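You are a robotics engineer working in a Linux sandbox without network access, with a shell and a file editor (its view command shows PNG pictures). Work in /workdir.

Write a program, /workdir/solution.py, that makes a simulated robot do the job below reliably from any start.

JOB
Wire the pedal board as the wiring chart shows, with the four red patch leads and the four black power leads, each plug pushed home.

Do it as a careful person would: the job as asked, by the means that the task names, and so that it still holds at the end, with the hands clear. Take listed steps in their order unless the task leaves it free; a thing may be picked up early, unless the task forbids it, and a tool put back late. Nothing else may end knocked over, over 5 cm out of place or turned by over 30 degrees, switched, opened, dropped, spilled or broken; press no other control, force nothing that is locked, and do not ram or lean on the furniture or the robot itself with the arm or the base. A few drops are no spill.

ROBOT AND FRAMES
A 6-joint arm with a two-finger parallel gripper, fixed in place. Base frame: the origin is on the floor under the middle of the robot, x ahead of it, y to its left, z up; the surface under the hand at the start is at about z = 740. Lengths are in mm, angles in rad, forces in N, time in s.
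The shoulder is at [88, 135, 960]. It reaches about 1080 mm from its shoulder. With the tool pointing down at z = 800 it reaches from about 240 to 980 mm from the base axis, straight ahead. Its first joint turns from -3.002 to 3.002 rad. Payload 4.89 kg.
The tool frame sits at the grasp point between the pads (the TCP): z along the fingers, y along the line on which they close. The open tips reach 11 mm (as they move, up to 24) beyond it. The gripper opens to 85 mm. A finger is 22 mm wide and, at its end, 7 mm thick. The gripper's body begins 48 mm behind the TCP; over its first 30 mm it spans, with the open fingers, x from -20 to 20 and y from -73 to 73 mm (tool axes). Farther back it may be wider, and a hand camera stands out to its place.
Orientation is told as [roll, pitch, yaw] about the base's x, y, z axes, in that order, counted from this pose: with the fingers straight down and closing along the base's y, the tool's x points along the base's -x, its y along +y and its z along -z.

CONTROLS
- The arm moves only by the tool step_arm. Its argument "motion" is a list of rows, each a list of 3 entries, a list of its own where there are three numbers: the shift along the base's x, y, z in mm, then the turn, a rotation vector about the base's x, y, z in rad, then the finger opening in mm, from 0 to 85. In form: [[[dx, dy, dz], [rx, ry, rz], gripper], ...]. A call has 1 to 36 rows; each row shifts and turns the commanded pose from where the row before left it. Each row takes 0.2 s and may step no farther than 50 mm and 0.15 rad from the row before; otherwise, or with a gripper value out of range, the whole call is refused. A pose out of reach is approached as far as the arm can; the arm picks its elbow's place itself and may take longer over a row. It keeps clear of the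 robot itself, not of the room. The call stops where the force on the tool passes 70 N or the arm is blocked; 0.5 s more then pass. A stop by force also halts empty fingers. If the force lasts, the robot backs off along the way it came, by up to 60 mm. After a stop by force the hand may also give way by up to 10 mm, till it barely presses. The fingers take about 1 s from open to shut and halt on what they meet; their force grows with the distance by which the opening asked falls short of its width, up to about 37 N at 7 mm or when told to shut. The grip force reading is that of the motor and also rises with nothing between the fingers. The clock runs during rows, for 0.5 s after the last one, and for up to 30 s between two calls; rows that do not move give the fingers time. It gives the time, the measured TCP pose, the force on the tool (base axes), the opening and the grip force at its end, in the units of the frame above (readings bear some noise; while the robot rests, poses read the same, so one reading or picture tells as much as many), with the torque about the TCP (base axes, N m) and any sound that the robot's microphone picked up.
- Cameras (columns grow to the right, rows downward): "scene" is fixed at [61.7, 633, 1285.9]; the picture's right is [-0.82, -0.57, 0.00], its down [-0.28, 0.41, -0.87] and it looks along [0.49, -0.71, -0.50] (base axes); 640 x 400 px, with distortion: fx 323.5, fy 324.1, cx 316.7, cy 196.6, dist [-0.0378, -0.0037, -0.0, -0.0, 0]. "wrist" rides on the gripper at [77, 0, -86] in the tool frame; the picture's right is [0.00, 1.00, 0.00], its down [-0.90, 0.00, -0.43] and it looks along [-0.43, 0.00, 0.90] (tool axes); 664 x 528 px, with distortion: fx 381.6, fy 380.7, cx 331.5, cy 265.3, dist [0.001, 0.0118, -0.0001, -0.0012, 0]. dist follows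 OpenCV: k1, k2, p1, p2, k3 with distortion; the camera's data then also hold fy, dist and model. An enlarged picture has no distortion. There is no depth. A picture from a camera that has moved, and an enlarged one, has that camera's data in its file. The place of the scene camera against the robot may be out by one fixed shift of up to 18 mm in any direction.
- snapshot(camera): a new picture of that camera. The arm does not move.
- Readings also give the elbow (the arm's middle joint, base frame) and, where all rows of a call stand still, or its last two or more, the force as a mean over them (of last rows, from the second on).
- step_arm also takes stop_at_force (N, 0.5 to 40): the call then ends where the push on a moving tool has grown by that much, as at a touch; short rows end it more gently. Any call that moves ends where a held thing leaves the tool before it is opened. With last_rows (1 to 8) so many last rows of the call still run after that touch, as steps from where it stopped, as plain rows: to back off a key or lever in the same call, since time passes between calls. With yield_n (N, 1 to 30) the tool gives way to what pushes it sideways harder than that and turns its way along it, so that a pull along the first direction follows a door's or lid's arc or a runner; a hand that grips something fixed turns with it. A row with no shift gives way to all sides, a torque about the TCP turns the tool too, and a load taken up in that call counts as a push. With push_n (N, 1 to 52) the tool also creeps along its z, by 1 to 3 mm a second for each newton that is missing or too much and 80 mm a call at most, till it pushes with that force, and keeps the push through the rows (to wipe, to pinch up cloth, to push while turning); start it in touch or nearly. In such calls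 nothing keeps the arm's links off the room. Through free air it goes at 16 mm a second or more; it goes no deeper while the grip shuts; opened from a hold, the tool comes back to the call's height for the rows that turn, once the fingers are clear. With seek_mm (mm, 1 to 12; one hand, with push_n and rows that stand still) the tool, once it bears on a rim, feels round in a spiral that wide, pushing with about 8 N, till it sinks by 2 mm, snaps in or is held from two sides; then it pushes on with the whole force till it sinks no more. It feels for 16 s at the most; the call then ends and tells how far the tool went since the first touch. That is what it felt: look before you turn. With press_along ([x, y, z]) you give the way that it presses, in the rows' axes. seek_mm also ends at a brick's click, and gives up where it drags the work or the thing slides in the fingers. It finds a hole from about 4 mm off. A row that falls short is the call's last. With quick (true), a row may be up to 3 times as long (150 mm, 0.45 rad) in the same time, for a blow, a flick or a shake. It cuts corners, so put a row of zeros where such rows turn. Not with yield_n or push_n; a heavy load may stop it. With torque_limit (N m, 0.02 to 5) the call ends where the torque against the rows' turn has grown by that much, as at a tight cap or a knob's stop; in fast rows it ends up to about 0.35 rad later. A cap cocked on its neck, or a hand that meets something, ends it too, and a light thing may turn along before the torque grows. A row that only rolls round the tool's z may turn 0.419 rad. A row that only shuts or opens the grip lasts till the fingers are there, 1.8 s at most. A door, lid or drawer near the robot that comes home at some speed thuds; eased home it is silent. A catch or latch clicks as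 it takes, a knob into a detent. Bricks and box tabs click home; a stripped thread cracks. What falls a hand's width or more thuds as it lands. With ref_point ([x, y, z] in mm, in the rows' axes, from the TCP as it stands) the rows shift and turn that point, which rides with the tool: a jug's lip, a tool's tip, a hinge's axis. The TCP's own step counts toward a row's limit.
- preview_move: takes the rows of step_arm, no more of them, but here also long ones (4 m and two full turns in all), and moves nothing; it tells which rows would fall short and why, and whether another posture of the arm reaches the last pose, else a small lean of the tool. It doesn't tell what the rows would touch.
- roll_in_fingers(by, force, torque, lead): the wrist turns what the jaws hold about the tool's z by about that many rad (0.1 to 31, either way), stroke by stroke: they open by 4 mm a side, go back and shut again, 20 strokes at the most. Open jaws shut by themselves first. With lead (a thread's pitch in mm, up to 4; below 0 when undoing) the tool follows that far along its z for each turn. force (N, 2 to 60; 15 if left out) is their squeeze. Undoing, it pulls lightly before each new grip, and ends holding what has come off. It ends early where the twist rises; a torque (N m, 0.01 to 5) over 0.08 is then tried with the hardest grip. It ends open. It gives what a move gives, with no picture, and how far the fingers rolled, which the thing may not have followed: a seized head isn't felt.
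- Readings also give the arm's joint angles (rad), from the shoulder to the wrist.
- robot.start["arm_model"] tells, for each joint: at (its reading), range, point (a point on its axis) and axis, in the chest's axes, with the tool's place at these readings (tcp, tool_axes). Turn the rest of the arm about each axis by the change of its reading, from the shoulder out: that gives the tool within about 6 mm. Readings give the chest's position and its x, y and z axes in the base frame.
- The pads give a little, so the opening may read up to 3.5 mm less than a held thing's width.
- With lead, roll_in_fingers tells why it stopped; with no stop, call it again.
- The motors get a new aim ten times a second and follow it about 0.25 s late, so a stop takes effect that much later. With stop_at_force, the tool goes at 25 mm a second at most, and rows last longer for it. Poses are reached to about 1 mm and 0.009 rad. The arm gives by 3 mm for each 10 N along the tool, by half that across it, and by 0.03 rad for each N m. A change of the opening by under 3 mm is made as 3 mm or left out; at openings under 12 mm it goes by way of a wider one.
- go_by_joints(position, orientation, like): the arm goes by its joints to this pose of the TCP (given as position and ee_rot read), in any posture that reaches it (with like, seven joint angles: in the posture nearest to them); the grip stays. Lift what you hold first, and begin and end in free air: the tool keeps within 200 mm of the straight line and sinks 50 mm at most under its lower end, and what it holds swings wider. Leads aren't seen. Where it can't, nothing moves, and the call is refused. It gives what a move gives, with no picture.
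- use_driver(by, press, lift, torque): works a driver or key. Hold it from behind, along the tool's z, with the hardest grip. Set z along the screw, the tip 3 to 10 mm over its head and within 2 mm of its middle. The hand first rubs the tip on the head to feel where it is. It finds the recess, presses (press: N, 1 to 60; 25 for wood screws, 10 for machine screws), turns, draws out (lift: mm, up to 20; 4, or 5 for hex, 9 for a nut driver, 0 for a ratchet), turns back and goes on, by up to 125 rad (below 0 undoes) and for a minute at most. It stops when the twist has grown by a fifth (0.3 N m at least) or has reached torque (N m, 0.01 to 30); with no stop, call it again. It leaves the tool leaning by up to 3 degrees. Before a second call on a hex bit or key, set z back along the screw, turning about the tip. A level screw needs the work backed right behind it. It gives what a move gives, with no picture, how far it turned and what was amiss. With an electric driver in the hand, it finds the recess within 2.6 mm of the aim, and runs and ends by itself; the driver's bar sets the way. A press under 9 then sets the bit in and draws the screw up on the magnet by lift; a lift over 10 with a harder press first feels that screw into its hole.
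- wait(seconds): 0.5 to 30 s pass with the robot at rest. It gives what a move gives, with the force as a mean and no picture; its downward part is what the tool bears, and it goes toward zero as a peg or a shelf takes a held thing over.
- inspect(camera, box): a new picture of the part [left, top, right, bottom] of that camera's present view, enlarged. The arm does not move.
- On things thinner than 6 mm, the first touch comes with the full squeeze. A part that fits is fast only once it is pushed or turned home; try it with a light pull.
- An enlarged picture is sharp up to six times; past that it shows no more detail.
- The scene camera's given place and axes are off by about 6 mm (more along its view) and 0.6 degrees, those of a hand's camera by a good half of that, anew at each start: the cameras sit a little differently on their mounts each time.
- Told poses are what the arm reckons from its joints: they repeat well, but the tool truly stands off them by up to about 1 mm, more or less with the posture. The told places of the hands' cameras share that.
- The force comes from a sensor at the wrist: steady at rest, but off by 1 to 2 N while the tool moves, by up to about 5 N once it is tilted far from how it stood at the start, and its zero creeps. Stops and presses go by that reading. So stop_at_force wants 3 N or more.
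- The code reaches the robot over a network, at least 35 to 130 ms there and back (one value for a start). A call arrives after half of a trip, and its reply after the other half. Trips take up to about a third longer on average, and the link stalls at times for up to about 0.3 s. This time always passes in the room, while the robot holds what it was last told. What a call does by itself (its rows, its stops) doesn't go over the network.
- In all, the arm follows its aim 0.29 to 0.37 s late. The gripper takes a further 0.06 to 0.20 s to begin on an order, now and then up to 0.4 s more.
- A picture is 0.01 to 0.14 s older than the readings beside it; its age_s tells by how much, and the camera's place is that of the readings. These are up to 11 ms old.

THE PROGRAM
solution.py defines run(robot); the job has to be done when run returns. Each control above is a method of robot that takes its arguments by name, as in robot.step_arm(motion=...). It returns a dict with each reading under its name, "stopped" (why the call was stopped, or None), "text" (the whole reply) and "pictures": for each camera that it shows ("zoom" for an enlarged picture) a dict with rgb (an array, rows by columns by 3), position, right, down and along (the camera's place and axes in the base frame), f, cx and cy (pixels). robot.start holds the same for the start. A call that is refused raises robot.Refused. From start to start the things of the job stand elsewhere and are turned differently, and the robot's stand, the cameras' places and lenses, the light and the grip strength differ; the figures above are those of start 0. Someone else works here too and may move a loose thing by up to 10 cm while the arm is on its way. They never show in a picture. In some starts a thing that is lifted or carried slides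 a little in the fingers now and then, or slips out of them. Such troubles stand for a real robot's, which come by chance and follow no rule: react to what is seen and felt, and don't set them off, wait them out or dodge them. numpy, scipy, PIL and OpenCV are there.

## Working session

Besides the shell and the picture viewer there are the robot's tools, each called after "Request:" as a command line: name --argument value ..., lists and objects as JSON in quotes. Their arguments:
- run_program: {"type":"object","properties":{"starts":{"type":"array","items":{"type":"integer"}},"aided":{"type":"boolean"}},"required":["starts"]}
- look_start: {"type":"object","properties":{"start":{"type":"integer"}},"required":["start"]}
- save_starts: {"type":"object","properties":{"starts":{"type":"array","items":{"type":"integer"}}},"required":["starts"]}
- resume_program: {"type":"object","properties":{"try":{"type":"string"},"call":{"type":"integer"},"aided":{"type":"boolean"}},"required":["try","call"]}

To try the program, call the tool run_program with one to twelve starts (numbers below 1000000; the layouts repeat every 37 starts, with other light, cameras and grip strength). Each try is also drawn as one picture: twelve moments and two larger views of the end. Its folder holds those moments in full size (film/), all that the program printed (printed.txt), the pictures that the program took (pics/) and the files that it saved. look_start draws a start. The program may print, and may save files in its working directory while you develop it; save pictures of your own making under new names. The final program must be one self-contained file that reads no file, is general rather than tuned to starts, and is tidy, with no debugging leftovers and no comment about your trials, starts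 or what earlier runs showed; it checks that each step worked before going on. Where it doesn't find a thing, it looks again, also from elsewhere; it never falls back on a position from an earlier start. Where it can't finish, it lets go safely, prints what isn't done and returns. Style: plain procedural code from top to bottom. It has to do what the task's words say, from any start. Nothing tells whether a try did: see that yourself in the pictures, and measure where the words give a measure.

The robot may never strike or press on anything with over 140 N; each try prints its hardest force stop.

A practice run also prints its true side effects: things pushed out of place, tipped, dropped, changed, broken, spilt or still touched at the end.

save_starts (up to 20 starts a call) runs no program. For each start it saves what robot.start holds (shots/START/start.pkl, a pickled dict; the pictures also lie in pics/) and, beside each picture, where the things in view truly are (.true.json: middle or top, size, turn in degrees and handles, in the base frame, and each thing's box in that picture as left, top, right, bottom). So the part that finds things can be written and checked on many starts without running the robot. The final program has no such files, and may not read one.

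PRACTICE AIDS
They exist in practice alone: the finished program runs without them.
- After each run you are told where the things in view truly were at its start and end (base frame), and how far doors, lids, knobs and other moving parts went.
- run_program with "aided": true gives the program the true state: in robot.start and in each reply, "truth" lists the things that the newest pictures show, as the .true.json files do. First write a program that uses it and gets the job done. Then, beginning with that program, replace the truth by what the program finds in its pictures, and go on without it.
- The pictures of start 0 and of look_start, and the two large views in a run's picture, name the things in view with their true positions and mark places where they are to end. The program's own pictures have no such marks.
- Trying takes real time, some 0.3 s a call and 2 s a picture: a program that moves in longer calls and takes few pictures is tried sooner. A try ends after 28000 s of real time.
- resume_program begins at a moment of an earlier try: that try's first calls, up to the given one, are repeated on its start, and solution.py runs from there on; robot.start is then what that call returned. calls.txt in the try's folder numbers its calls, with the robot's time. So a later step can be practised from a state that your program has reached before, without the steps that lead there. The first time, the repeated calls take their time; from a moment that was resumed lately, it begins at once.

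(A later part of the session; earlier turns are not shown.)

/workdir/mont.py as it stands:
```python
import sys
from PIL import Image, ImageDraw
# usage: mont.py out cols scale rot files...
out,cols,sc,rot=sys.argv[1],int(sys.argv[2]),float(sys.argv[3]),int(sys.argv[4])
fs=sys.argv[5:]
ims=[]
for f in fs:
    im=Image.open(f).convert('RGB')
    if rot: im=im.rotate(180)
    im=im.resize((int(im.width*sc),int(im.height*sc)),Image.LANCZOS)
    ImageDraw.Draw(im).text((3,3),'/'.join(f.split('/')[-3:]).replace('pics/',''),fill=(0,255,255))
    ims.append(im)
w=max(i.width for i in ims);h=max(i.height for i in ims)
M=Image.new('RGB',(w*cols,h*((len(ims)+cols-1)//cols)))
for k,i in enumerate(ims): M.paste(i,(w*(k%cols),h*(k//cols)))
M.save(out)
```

Request:
run_program --starts '[0,1,4]' --aided true

```text
start 0: the program ran to its end; ended at 369 s after 268 calls; force stops 0; side effects: none; picture: runs/008_start0/film.png
truly, at the start (base frame, mm): red patch lead middle [440.0, -735.0, 743.0]; red patch plug middle [542.0, -754.0, 747.0], turned -89.0 degrees; red patch plug middle [541.0, -712.0, 747.0], turned -89.0 degrees; black power lead middle [515.0, -656.0, 742.0]; black power lead middle [521.0, -579.0, 742.0]; black power plug middle [620.0, -588.0, 746.0], turned -83.0 degrees; red patch lead middle [475.0, -483.0, 743.0]; red patch plug middle [577.0, -497.0, 747.0], turned -86.0 degrees; red patch plug middle [575.0, -455.0, 747.0], turned -86.0 degrees; black power lead middle [502.0, -411.0, 742.0]; black power plug middle [601.0, -418.0, 746.0], turned -82.0 degrees; black power plug middle [595.0, -376.0, 746.0], turned -82.0 degrees; red patch lead middle [520.0, -304.0, 743.0]; red patch plug middle [619.0, -336.0, 747.0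], turned -96.0 degrees; red patch plug middle [623.0, -294.0, 747.0], turned -96.0 degrees; black power lead middle [499.0, -220.0, 742.0]
truly, at the end (base frame, mm): red patch plug middle [541.0, -712.0, 747.0], turned -89.0 degrees; black power lead middle [552.0, -702.0, 753.0]; black power lead middle [577.0, -560.0, 757.0]; red patch lead middle [475.0, -483.0, 743.0]; red patch plug middle [577.0, -497.0, 747.0], turned -86.0 degrees; red patch plug middle [575.0, -455.0, 747.0], turned -86.0 degrees; black power lead middle [582.0, -425.0, 758.0]; red patch lead middle [580.0, -314.0, 753.0]; red patch plug middle [661.0, -379.0, 747.0], turned -114.0 degrees; red patch plug middle [689.0, -309.0, 775.0], turned -92.0 degrees; black power lead middle [499.0, -220.0, 742.0]; black power plug middle [594.0, -249.0, 746.0], turned -95.0 degrees; black power plug middle [598.0, -208.0, 746.0], turned -94.0 degrees; red patch lead middle [582.0, -173.0, 758.0]; red patch plug middle [666.0, -198.0, 747.0], turned -85.0 degrees; red patch plug middle [695.0, -176.0, 775.0], turned -93.0 degrees

start 1: the program ran to its end; ended at 250 s after 184 calls; force stops 0; side effects: none; picture: runs/008_start1/film.png
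truly, at the start (base frame, mm): red patch lead middle [525.0, -763.0, 743.0]; red patch plug middle [629.0, -762.0, 747.0], turned -78.0 degrees; red patch plug middle [620.0, -721.0, 747.0], turned -78.0 degrees; black power lead middle [499.0, -590.0, 743.0]; black power plug middle [580.0, -648.0, 746.0], turned -114.0 degrees; black power plug middle [595.0, -609.0, 746.0], turned -112.0 degrees; black power lead middle [567.0, -569.0, 742.0]; black power plug middle [665.0, -586.0, 746.0], turned -87.0 degrees; black power plug middle [662.0, -544.0, 746.0], turned -87.0 degrees; red patch lead middle [552.0, -450.0, 743.0]; red patch plug middle [646.0, -492.0, 747.0], turned -102.0 degrees; red patch plug middle [655.0, -451.0, 747.0], turned -102.0 degrees; black power lead middle [572.0, -385.0, 742.0]; black power plug middle [667.0, -413.0, 746.0], turned -95.0 degrees; black power plug middle [670.0, -372.0, 746.0], turned -95.0 degrees; red patch lead middle [517.0, -293.0, 743.0]
truly, at the end (base frame, mm): red patch lead middle [525.0, -763.0, 743.0]; red patch plug middle [629.0, -762.0, 747.0], turned -78.0 degrees; red patch plug middle [620.0, -721.0, 747.0], turned -78.0 degrees; black power lead middle [499.0, -590.0, 743.0]; black power plug middle [580.0, -648.0, 746.0], turned -114.0 degrees; black power plug middle [595.0, -609.0, 746.0], turned -112.0 degrees; black power lead middle [567.0, -569.0, 742.0]; black power plug middle [665.0, -586.0, 746.0], turned -87.0 degrees; black power plug middle [662.0, -544.0, 746.0], turned -87.0 degrees; red patch lead middle [552.0, -450.0, 743.0]; red patch plug middle [646.0, -492.0, 747.0], turned -102.0 degrees; red patch plug middle [655.0, -451.0, 747.0], turned -102.0 degrees; black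 power lead middle [605.0, -373.0, 750.0]; black power plug middle [679.0, -422.0, 746.0], turned -99.0 degrees; black power plug middle [713.0, -377.0, 774.0], turned -91.0 degrees; red patch lead middle [595.0, -330.0, 751.0]

start 4: the program ran to its end; ended at 346 s after 244 calls; force stops 0; side effects: none; picture: runs/008_start4/film.png
truly, at the start (base frame, mm): red patch lead middle [481.0, -790.0, 743.0]; red patch plug middle [581.0, -762.0, 747.0], turned -63.0 degrees; red patch plug middle [562.0, -725.0, 747.0], turned -63.0 degrees; black power lead middle [423.0, -575.0, 742.0]; black power plug middle [519.0, -600.0, 746.0], turned -92.0 degrees; black power plug middle [521.0, -558.0, 746.0], turned -92.0 degrees; black power lead middle [562.0, -625.0, 742.0]; black power plug middle [661.0, -627.0, 746.0], turned -79.0 degrees; black power plug middle [653.0, -586.0, 746.0], turned -79.0 degrees; red patch lead middle [504.0, -471.0, 743.0]; red patch plug middle [605.0, -490.0, 747.0], turned -89.0 degrees; red patch plug middle [605.0, -449.0, 747.0], turned -89.0 degrees; black power lead middle [533.0, -331.0, 742.0]; black power plug middle [623.0, -373.0, 746.0], turned -102.0 degrees; black power plug middle [632.0, -332.0, 746.0], turned -102.0 degrees; red patch lead middle [453.0, -309.0, 745.0]
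truly, at the end (base frame, mm): red patch lead middle [481.0, -790.0, 743.0]; red patch plug middle [581.0, -762.0, 747.0], turned -63.0 degrees; red patch plug middle [562.0, -725.0, 747.0], turned -63.0 degrees; black power lead middle [423.0, -575.0, 742.0]; black power plug middle [519.0, -600.0, 746.0], turned -92.0 degrees; black power plug middle [521.0, -558.0, 746.0], turned -92.0 degrees; black power lead middle [562.0, -625.0, 742.0]; black power plug middle [661.0, -627.0, 746.0], turned -79.0 degrees; black power plug middle [653.0, -586.0, 746.0], turned -79.0 degrees; red patch lead middle [504.0, -471.0, 743.0]; red patch plug middle [605.0, -490.0, 747.0], turned -89.0 degrees; red patch plug middle [605.0, -449.0, 747.0], turned -89.0 degrees; black power lead middle [533.0, -333.0, 742.0]; black power plug middle [622.0, -379.0, 746.0], turned -103.0 degrees; black power plug middle [632.0, -332.0, 746.0], turned -102.0 degrees; red patch lead middle [579.0, -296.0, 754.0]
```

```bash
cd /workdir; for R in runs/008*; do echo $R; grep -E "job|close|push|END|grip" $R/log.txt | cut -c1-130 | head -${N:-64}; N=0; tail -1 $R/log.txt; done; python mont.py pics/a.png 3 0.7 0 runs/008_start0/s*.jpg
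```

```text
runs/008_start0
   31 p2 job <black [-82.5 120.9   5.8] y0.19 p0.00 > CHORUS 9V -13.12
   36 p4 close <black [-82.5 120.9   5.8] y0.19 p0.00 > <black [-83.2 120.7   5.5] y0.19 p-0.04 > 0.58
   43 p4 grip 11.60 37.00 [0.33 0.73 0.42]
   51 p7 push CHORUS 9V False [0.56 0.6  0.38] [-19.43   3.2    2.36] snap
   58 p9 job <black [-46.5  52.2   5.8] y-0.37 p0.00 > SUPPLY 3 -1.49
   63 p11 close <black [-46.5  52.2   5.8] y-0.37 p0.00 > <black [-47.1  52.2   5.5] y-0.37 p-0.04 > 0.61
   70 p11 grip 11.60 37.00 [-0.12  1.29  0.7 ]
   77 p14 push SUPPLY 3 False [ 0.24 -0.22 -0.05] [-2.23  0.61 -0.7 ] snap
   84 p16 job <black [-49.4 -90.2   5.8] y0.16 p0.00 > PHASE 9V -18.74
   89 p18 close <black [-49.4 -90.2   5.8] y0.16 p0.00 > <black [-49.3 -89.9   5.5] y0.16 p-0.04 > 0.55
   96 p18 grip 11.60 36.50 [0.06 1.09 0.3 ]
  104 p21 push PHASE 9V False [ 0.46 -0.47  0.33] [-18.67   3.62   1.93] snap
  110 p23 job <black [-49.7 -39.4   5.8] y0.41 p0.00 > SUPPLY 2 -26.80
  116 p25 close <black [-49.7 -39.4   5.8] y0.41 p0.00 > <black [-50.4 -39.7   5.4] y0.40 p-0.06 > 0.55
  123 p25 grip 11.60 36.80 [-1.    1.41  0.51]
  131 p28 push SUPPLY 2 False [ 0.77  0.42 -0.03] [-19.15   4.08   2.85] snap
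  138 p30 job <red [-65.  200.9   7. ] y-0.07 p0.00 > DELAY IN -16.77
  143 p32 close <red [-65.  200.9   7. ] y-0.07 p0.00 > <red [-64.9 201.    5.4] y-0.07 p-0.06 > 0.69
  150 p32 grip 13.90 36.40 [-0.06  0.71  0.84]
  160 p35 push DELAY IN True [ 1.91 -0.14 -0.92] [-17.25   1.43  -0.69] snap
  168 p37 job <red [-26.3 139.1   7. ] y-0.07 p0.00 > CHORUS OUT -2.66
  173 p39 close <red [-26.3 139.1   7. ] y-0.07 p0.00 > <red [-26.6 139.1   5.4] y-0.08 p-0.08 > 0.66
  180 p39 grip 13.90 36.80 [0.34 0.83 0.51]
  188 p42 push CHORUS OUT False [-9.79 -0.1  -1.37] [ 0.15  1.31 -0.7 ] 
  195 p44 job <red [ -0.8 153.4   7. ] y0.01 p0.00 > CHORUS OUT -10.55
  200 p46 close <red [ -0.8 153.4   7. ] y0.01 p0.00 > <red [  1.9 152.5  14.8] y0.03 p0.02 > 0.19
  203 p48 job <red [ -1.1 153.5   7. ] y0.02 p0.00 > CHORUS OUT -10.44
  209 p50 close <red [ -1.1 153.5   7. ] y0.02 p0.00 > <red [  3.  150.5  19.9] y-0.02 p0.13 > 0.25
  212 p52 job <red [ -0.9 153.    7. ] y0.01 p0.00 > CHORUS OUT -11.01
  217 p54 close <red [ -0.9 153.    7. ] y0.01 p0.00 > <red [  2.7 152.5  13.7] y0.03 p0.06 > 0.21
  220 p56 job <red [ -1.3 153.4   7. ] y0.01 p0.00 > CHORUS OUT -10.55
  226 p58 close <red [ -1.3 153.4   7. ] y0.01 p0.00 > <red [  3.1 150.2  20.1] y-0.04 p0.14 > 0.23
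  229 p60 job <red [ -1.1 153.2   7. ] y0.01 p0.00 > CHORUS OUT -10.78
  234 p62 close <red [ -1.1 153.2   7. ] y0.01 p0.00 > <red [  2.8 152.6  14.5] y0.03 p0.07 > 0.20
  237 p64 job <red [ -0.8 153.4   7. ] y0.01 p0.00 > CHORUS OUT -10.55
  243 p66 close <red [ -0.8 153.4   7. ] y0.01 p0.00 > <red [  9.3 152.5  12. ] y0.04 p-0.06 > 0.18
  246 p68 job <red [ -0.9 153.    7. ] y0.01 p0.00 > CHORUS OUT -11.01
  251 p70 close <red [ -0.9 153.    7. ] y0.01 p0.00 > <red [  5.8 151.2  16.8] y-0.03 p0.09 > 0.18
  254 p72 job <red [ -1.1 153.    7. ] y0.00 p0.00 > CHORUS OUT -11.00
  260 p74 close <red [ -1.1 153.    7. ] y0.00 p0.00 > <red [  4.  150.2  18.9] y-0.03 p0.14 > 0.23
  262 p76 job <red [ -1.1 153.    7. ] y0.00 p0.00 > CHORUS OUT -11.00
  268 p78 close <red [ -1.1 153.    7. ] y0.00 p0.00 > <red [  2.5 149.   23.6] y-0.10 p0.45 > 0.26
  271 p80 job <red [ -0.9 153.1   7. ] y0.02 p0.00 > CHORUS OUT -10.91
  276 p82 close <red [ -0.9 153.1   7. ] y0.02 p0.00 > <red [  3.8 150.7  19.2] y-0.04 p0.13 > 0.24
  280 p84 job <red [ -0.8 153.    7. ] y0.00 p0.00 > CHORUS OUT -11.00
  285 p86 close <red [ -0.8 153.    7. ] y0.00 p0.00 > <red [  3.2 152.5  14.3] y0.02 p0.08 > 0.20
  288 p88 job <red [ -1.1 153.    7. ] y0.00 p0.00 > CHORUS OUT -11.00
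  293 p90 close <red [ -1.1 153.    7. ] y0.00 p0.00 > <red [ -3.3 148.4  27.3] y-0.05 p0.20 > 0.31
  300 p90 grip 13.90 36.80 [-0.53 -1.46  1.25]
  308 p93 push CHORUS OUT False [-23.95   0.04   1.11] [-0.68 -0.53 -0.1 ] 
  314 p95 job <black [ -53.  -176.9    5.8] y0.06 p0.00 > DRIVE 9V -19.58
  320 p97 close <black [ -53.  -176.9    5.8] y0.06 p0.00 > <black [ -53.2 -176.4    5.6] y0.09 p-0.06 > 0.57
  327 p97 grip 11.60 36.90 [-0.12  1.16  0.69]
  335 p100 push DRIVE 9V False [ 0.1  -0.08  0.28] [-18.32   5.61   1.81] snap
  342 p102 job <red [-92.  366.9   7. ] y0.01 p0.00 > AMP IN -16.89
  348 p104 close <red [-92.  366.9   7. ] y0.01 p0.00 > <red [-91.2 367.    5. ] y-0.01 p-0.05 > 0.68
  355 p104 grip 13.90 37.20 [0.48 0.6  0.56]
  365 p107 push AMP IN True [ 2.25 -0.05 -1.16] [-18.07   0.99   0.14] snap
  369 p107 END 7
  369 p107 END 7
runs/008_start1
  250 p86 END 1
runs/008_start4
  346 p101 END 0
```

View /workdir/pics/a.png

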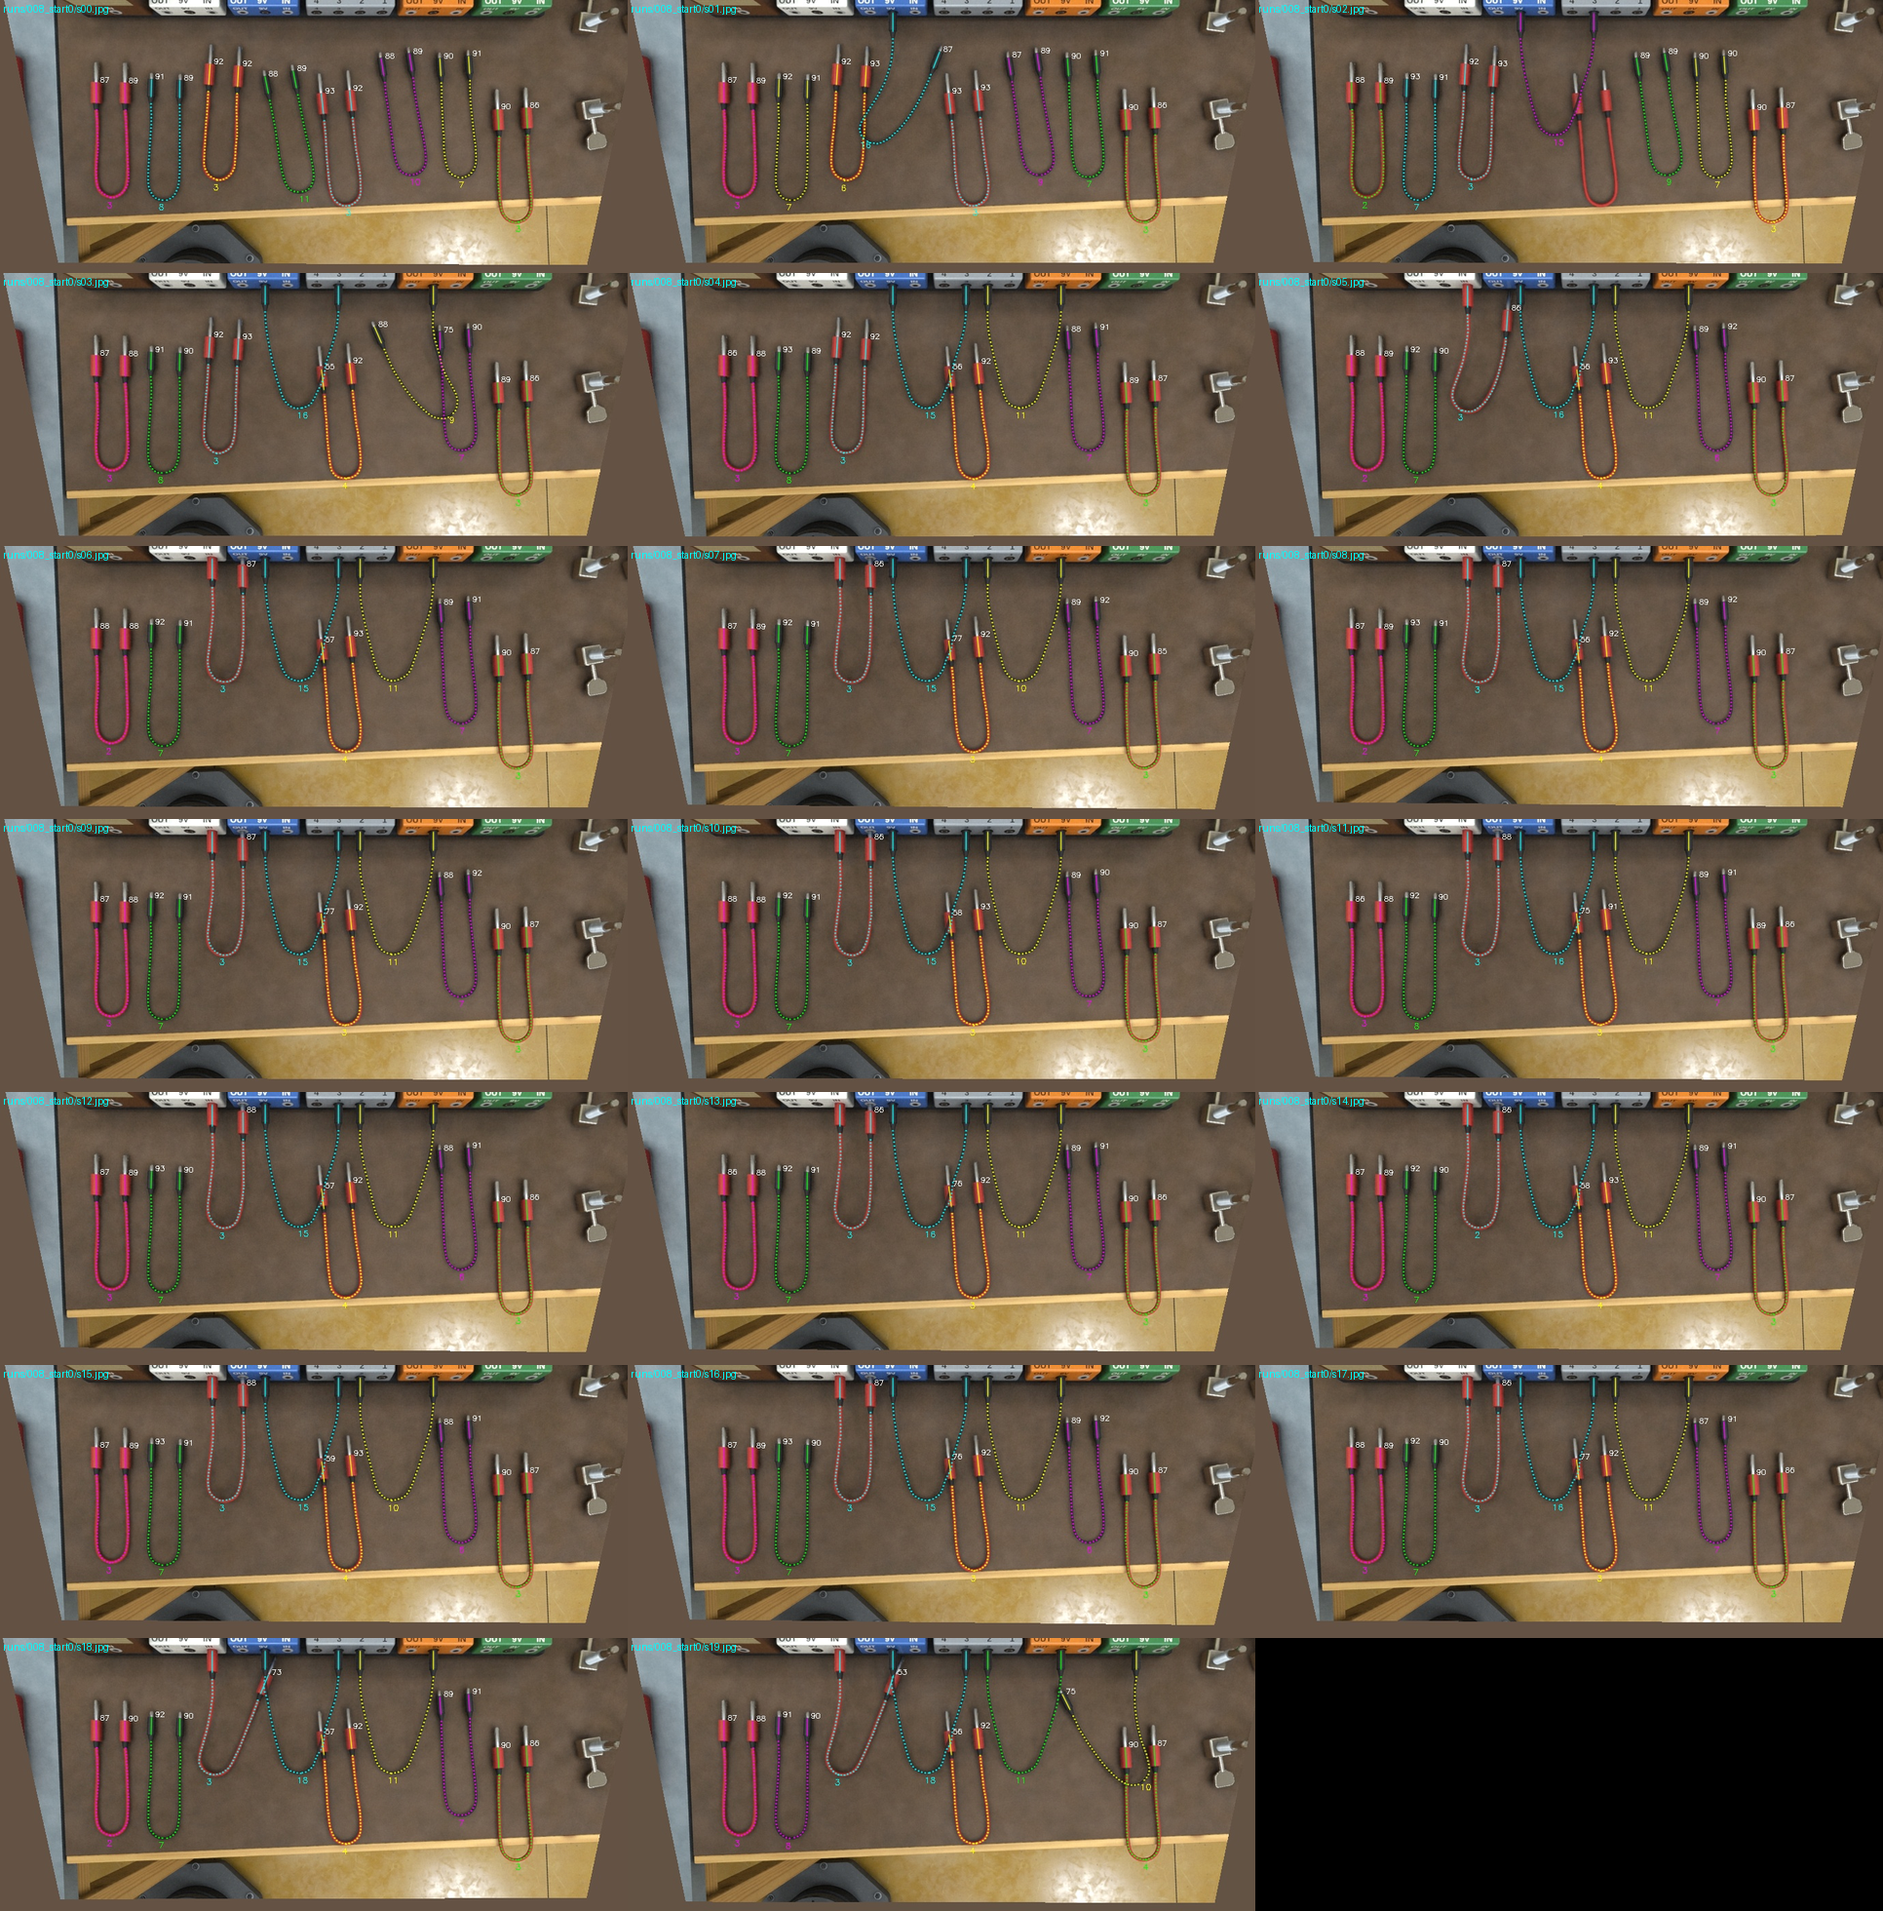

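```bash
cd /workdir && ls && wc -l src/* && cat src/a_head.py src/b_motion.py src/c_camera.py
```

```text
build.sh
dev.py
dev2.py
e0.npy
lib0.py
mont.py
pics
runs
shots
solution.py
src
start0
t1.py
t_cal.py
   48 src/a_head.py
   58 src/b_motion.py
   53 src/c_camera.py
  106 src/d_board.py
  221 src/e_survey.py
   91 src/f_close.py
   88 src/z_run.py
   48 src/zz_dbg.py
  713 total
"""Wire the pedal board: red leads from each OUT to the next IN, black ones from the supply."""
import itertools
from types import SimpleNamespace

import cv2
import numpy as np
from scipy import ndimage
from scipy.optimize import least_squares, linear_sum_assignment
from scipy.spatial.transform import Rotation

UP = np.array([0.0, 0.0, 1.0])

# Each socket: the plug it takes, and its place along the board (mm left of the supply's middle).
SOCKETS = {
    "AMP IN": ("red", 322),
    "DELAY OUT": ("red", 251), "DELAY 9V": ("black", 220), "DELAY IN": ("red", 189),
    "CHORUS OUT": ("red", 147), "CHORUS 9V": ("black", 116), "CHORUS IN": ("red", 85),
    "SUPPLY 4": ("black", 45), "SUPPLY 3": ("black", 15),
    "SUPPLY 2": ("black", -15), "SUPPLY 1": ("black", -45),
    "PHASE OUT": ("red", -85), "PHASE 9V": ("black", -116), "PHASE IN": ("red", -147),
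    "DRIVE OUT": ("red", -189), "DRIVE 9V": ("black", -220), "DRIVE IN": ("red", -251),
}
CHART = [
    ("DRIVE OUT", "PHASE IN"), ("PHASE OUT", "CHORUS IN"),
    ("CHORUS OUT", "DELAY IN"), ("DELAY OUT", "AMP IN"),
    ("SUPPLY 1", "DRIVE 9V"), ("SUPPLY 2", "PHASE 9V"),
    ("SUPPLY 3", "CHORUS 9V"), ("SUPPLY 4", "DELAY 9V"),
]
# Lengths and radii of a lead's parts. A plug's place is the middle of its body's front face.
SHAPES = {
    "red": SimpleNamespace(pin=30.0, body=30.0, sleeve=10.0, cable=285.0, pin_radius=3.2,
                           radius=7.0, sleeve_radii=(4.7, 3.1), cable_radius=2.5, hold=17.0),
    "black": SimpleNamespace(pin=10.0, body=26.0, sleeve=10.0, cable=305.0, pin_radius=2.75,
                             radius=5.75, sleeve_radii=(4.4, 2.3), cable_radius=1.75, hold=16.0),
}
BENCH_Z = 740.0
SOCKET_HEIGHT = 35.0
PEDAL_HEIGHT = 56.0

# The board's frame has its origin on the bench under the middle of the supply's front face:
# x into the sockets, y along the board to the left, z up. All work is done in that frame.
state = SimpleNamespace()


class Trouble(Exception):
    """The job can't go on."""


# ---------------------------------------------------------------- moving the hand

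def turn(yaw, pitch=0.0, roll=0.0):
    """The hand's attitude as a matrix; a pitch below zero points the fingers ahead."""
    return Rotation.from_euler("xyz", [roll, pitch, yaw]).as_matrix()


def measured_pose():
    """The TCP's place and attitude by the last reading, in the base frame."""
    roll, pitch, yaw = state.reply["ee_rot"]
    return np.array(state.reply["position"]), turn(yaw, pitch, roll)


def hand_pose():
    """The TCP's place and attitude by the last reading, in the board's frame."""
    place, attitude = measured_pose()
    return (place - state.origin) @ state.axes, state.axes.T @ attitude


def felt_force():
    """The force on the tool by the last reading, in the board's axes."""
    return np.array(state.reply.get("mean force", state.reply["ft_force"])) @ state.axes


def send(rows, **options):
    """Run rows of step_arm; tells whether all of them ran."""
    for first in range(0, len(rows), 36):
        state.reply = state.robot.step_arm(motion=rows[first:first + 36], **options)
        state.heard += str(state.reply.get("heard", ""))
        if state.reply["stopped"]:
            state.aim = measured_pose()
            return False
    return True


def move(*legs, opening=None, rest=1, **options):
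    """Go through legs of (place, attitude, mm a row) in straight lines; tells whether it arrived."""
    if opening is not None:
        state.opening = float(opening)
    rows = []
    for place, attitude, pace in legs:
        start, facing = state.aim
        shift = state.origin + state.axes @ place - start
        swing = Rotation.from_matrix(state.axes @ attitude @ facing.T).as_rotvec()
        count = int(max(np.linalg.norm(shift) / pace, np.linalg.norm(swing) / 0.13)) + 1
        share = np.linspace(0, 1, count + 1)[:, None]
        # The arm takes rows to 0.1 mm and 0.001 rad, so they are rounded without adding up errors.
        shifts, swings = np.round(share * shift, 1), np.round(share * swing, 3)
        rows += [[a.tolist(), b.tolist(), state.opening]
                 for a, b in zip(np.diff(shifts, axis=0), np.diff(swings, axis=0))]
        state.aim = start + shifts[-1], Rotation.from_rotvec(swings[-1]).as_matrix() @ facing
    return send(rows + [[[0, 0, 0], [0, 0, 0], state.opening]] * rest, **options)


def set_fingers(opening):
    move(opening=opening, rest=3)


# ---------------------------------------------------------------- the hand camera

CAMERA_AT = np.array([-77.0, 0.0, 86.0])
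CAMERA_AXES = np.array([[0, 0.902, 0.431], [1, 0, 0], [0, 0.431, -0.902]])


def snapshot():
    return state.robot.snapshot(camera="wrist")["pictures"]["wrist"]


def enlarged(box):
    return state.robot.inspect(camera="wrist", box=[int(edge) for edge in box])["pictures"]["zoom"]


def camera_pose(picture):
    """The camera's place and axes in the board's frame, corrected for how it sits on its mount."""
    axes = np.array([picture["right"], picture["down"], picture["along"]]).T
    place = picture["position"] + axes @ state.mount[:3]
    axes = axes @ Rotation.from_rotvec(state.mount[3:]).as_matrix()
    return (place - state.origin) @ state.axes, state.axes.T @ axes


def project(picture, points):
    """The pixels at which a picture shows points."""
    place, axes = camera_pose(picture)
    seen = (points - place) @ axes
    depth = np.maximum(seen[..., 2], 1.0)
    x, y = seen[..., 0] / depth, seen[..., 1] / depth
    if "dist" in picture:
        k1, k2, p1, p2, k3 = picture["dist"]
        r2 = np.minimum(x * x + y * y, 1.6)
        gain = 1 + r2 * (k1 + r2 * (k2 + r2 * k3))
        x, y = (x * gain + 2 * p1 * x * y + p2 * (r2 + 2 * x * x),
                y * gain + 2 * p2 * x * y + p1 * (r2 + 2 * y * y))
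    return np.stack([x * picture["f"] + picture["cx"],
                     y * picture.get("fy", picture["f"]) + picture["cy"]], -1)


def sample(image, pixels):
    """An image's values at a two-dimensional array of pixels; zero outside the image."""
    return cv2.remap(np.asarray(image, np.float32), pixels.astype(np.float32), None, cv2.INTER_LINEAR)


def flat_view(picture, xs, ys, height):
    """The picture laid flat on a level plane: rows along x, columns along y."""
    points = np.stack(np.meshgrid(xs, ys, [height], indexing="ij"), -1)[:, :, 0]
    return sample(picture["rgb"], project(picture, points))


def soft_step(value):
    return 0.5 + 0.5 * np.tanh(value)
```

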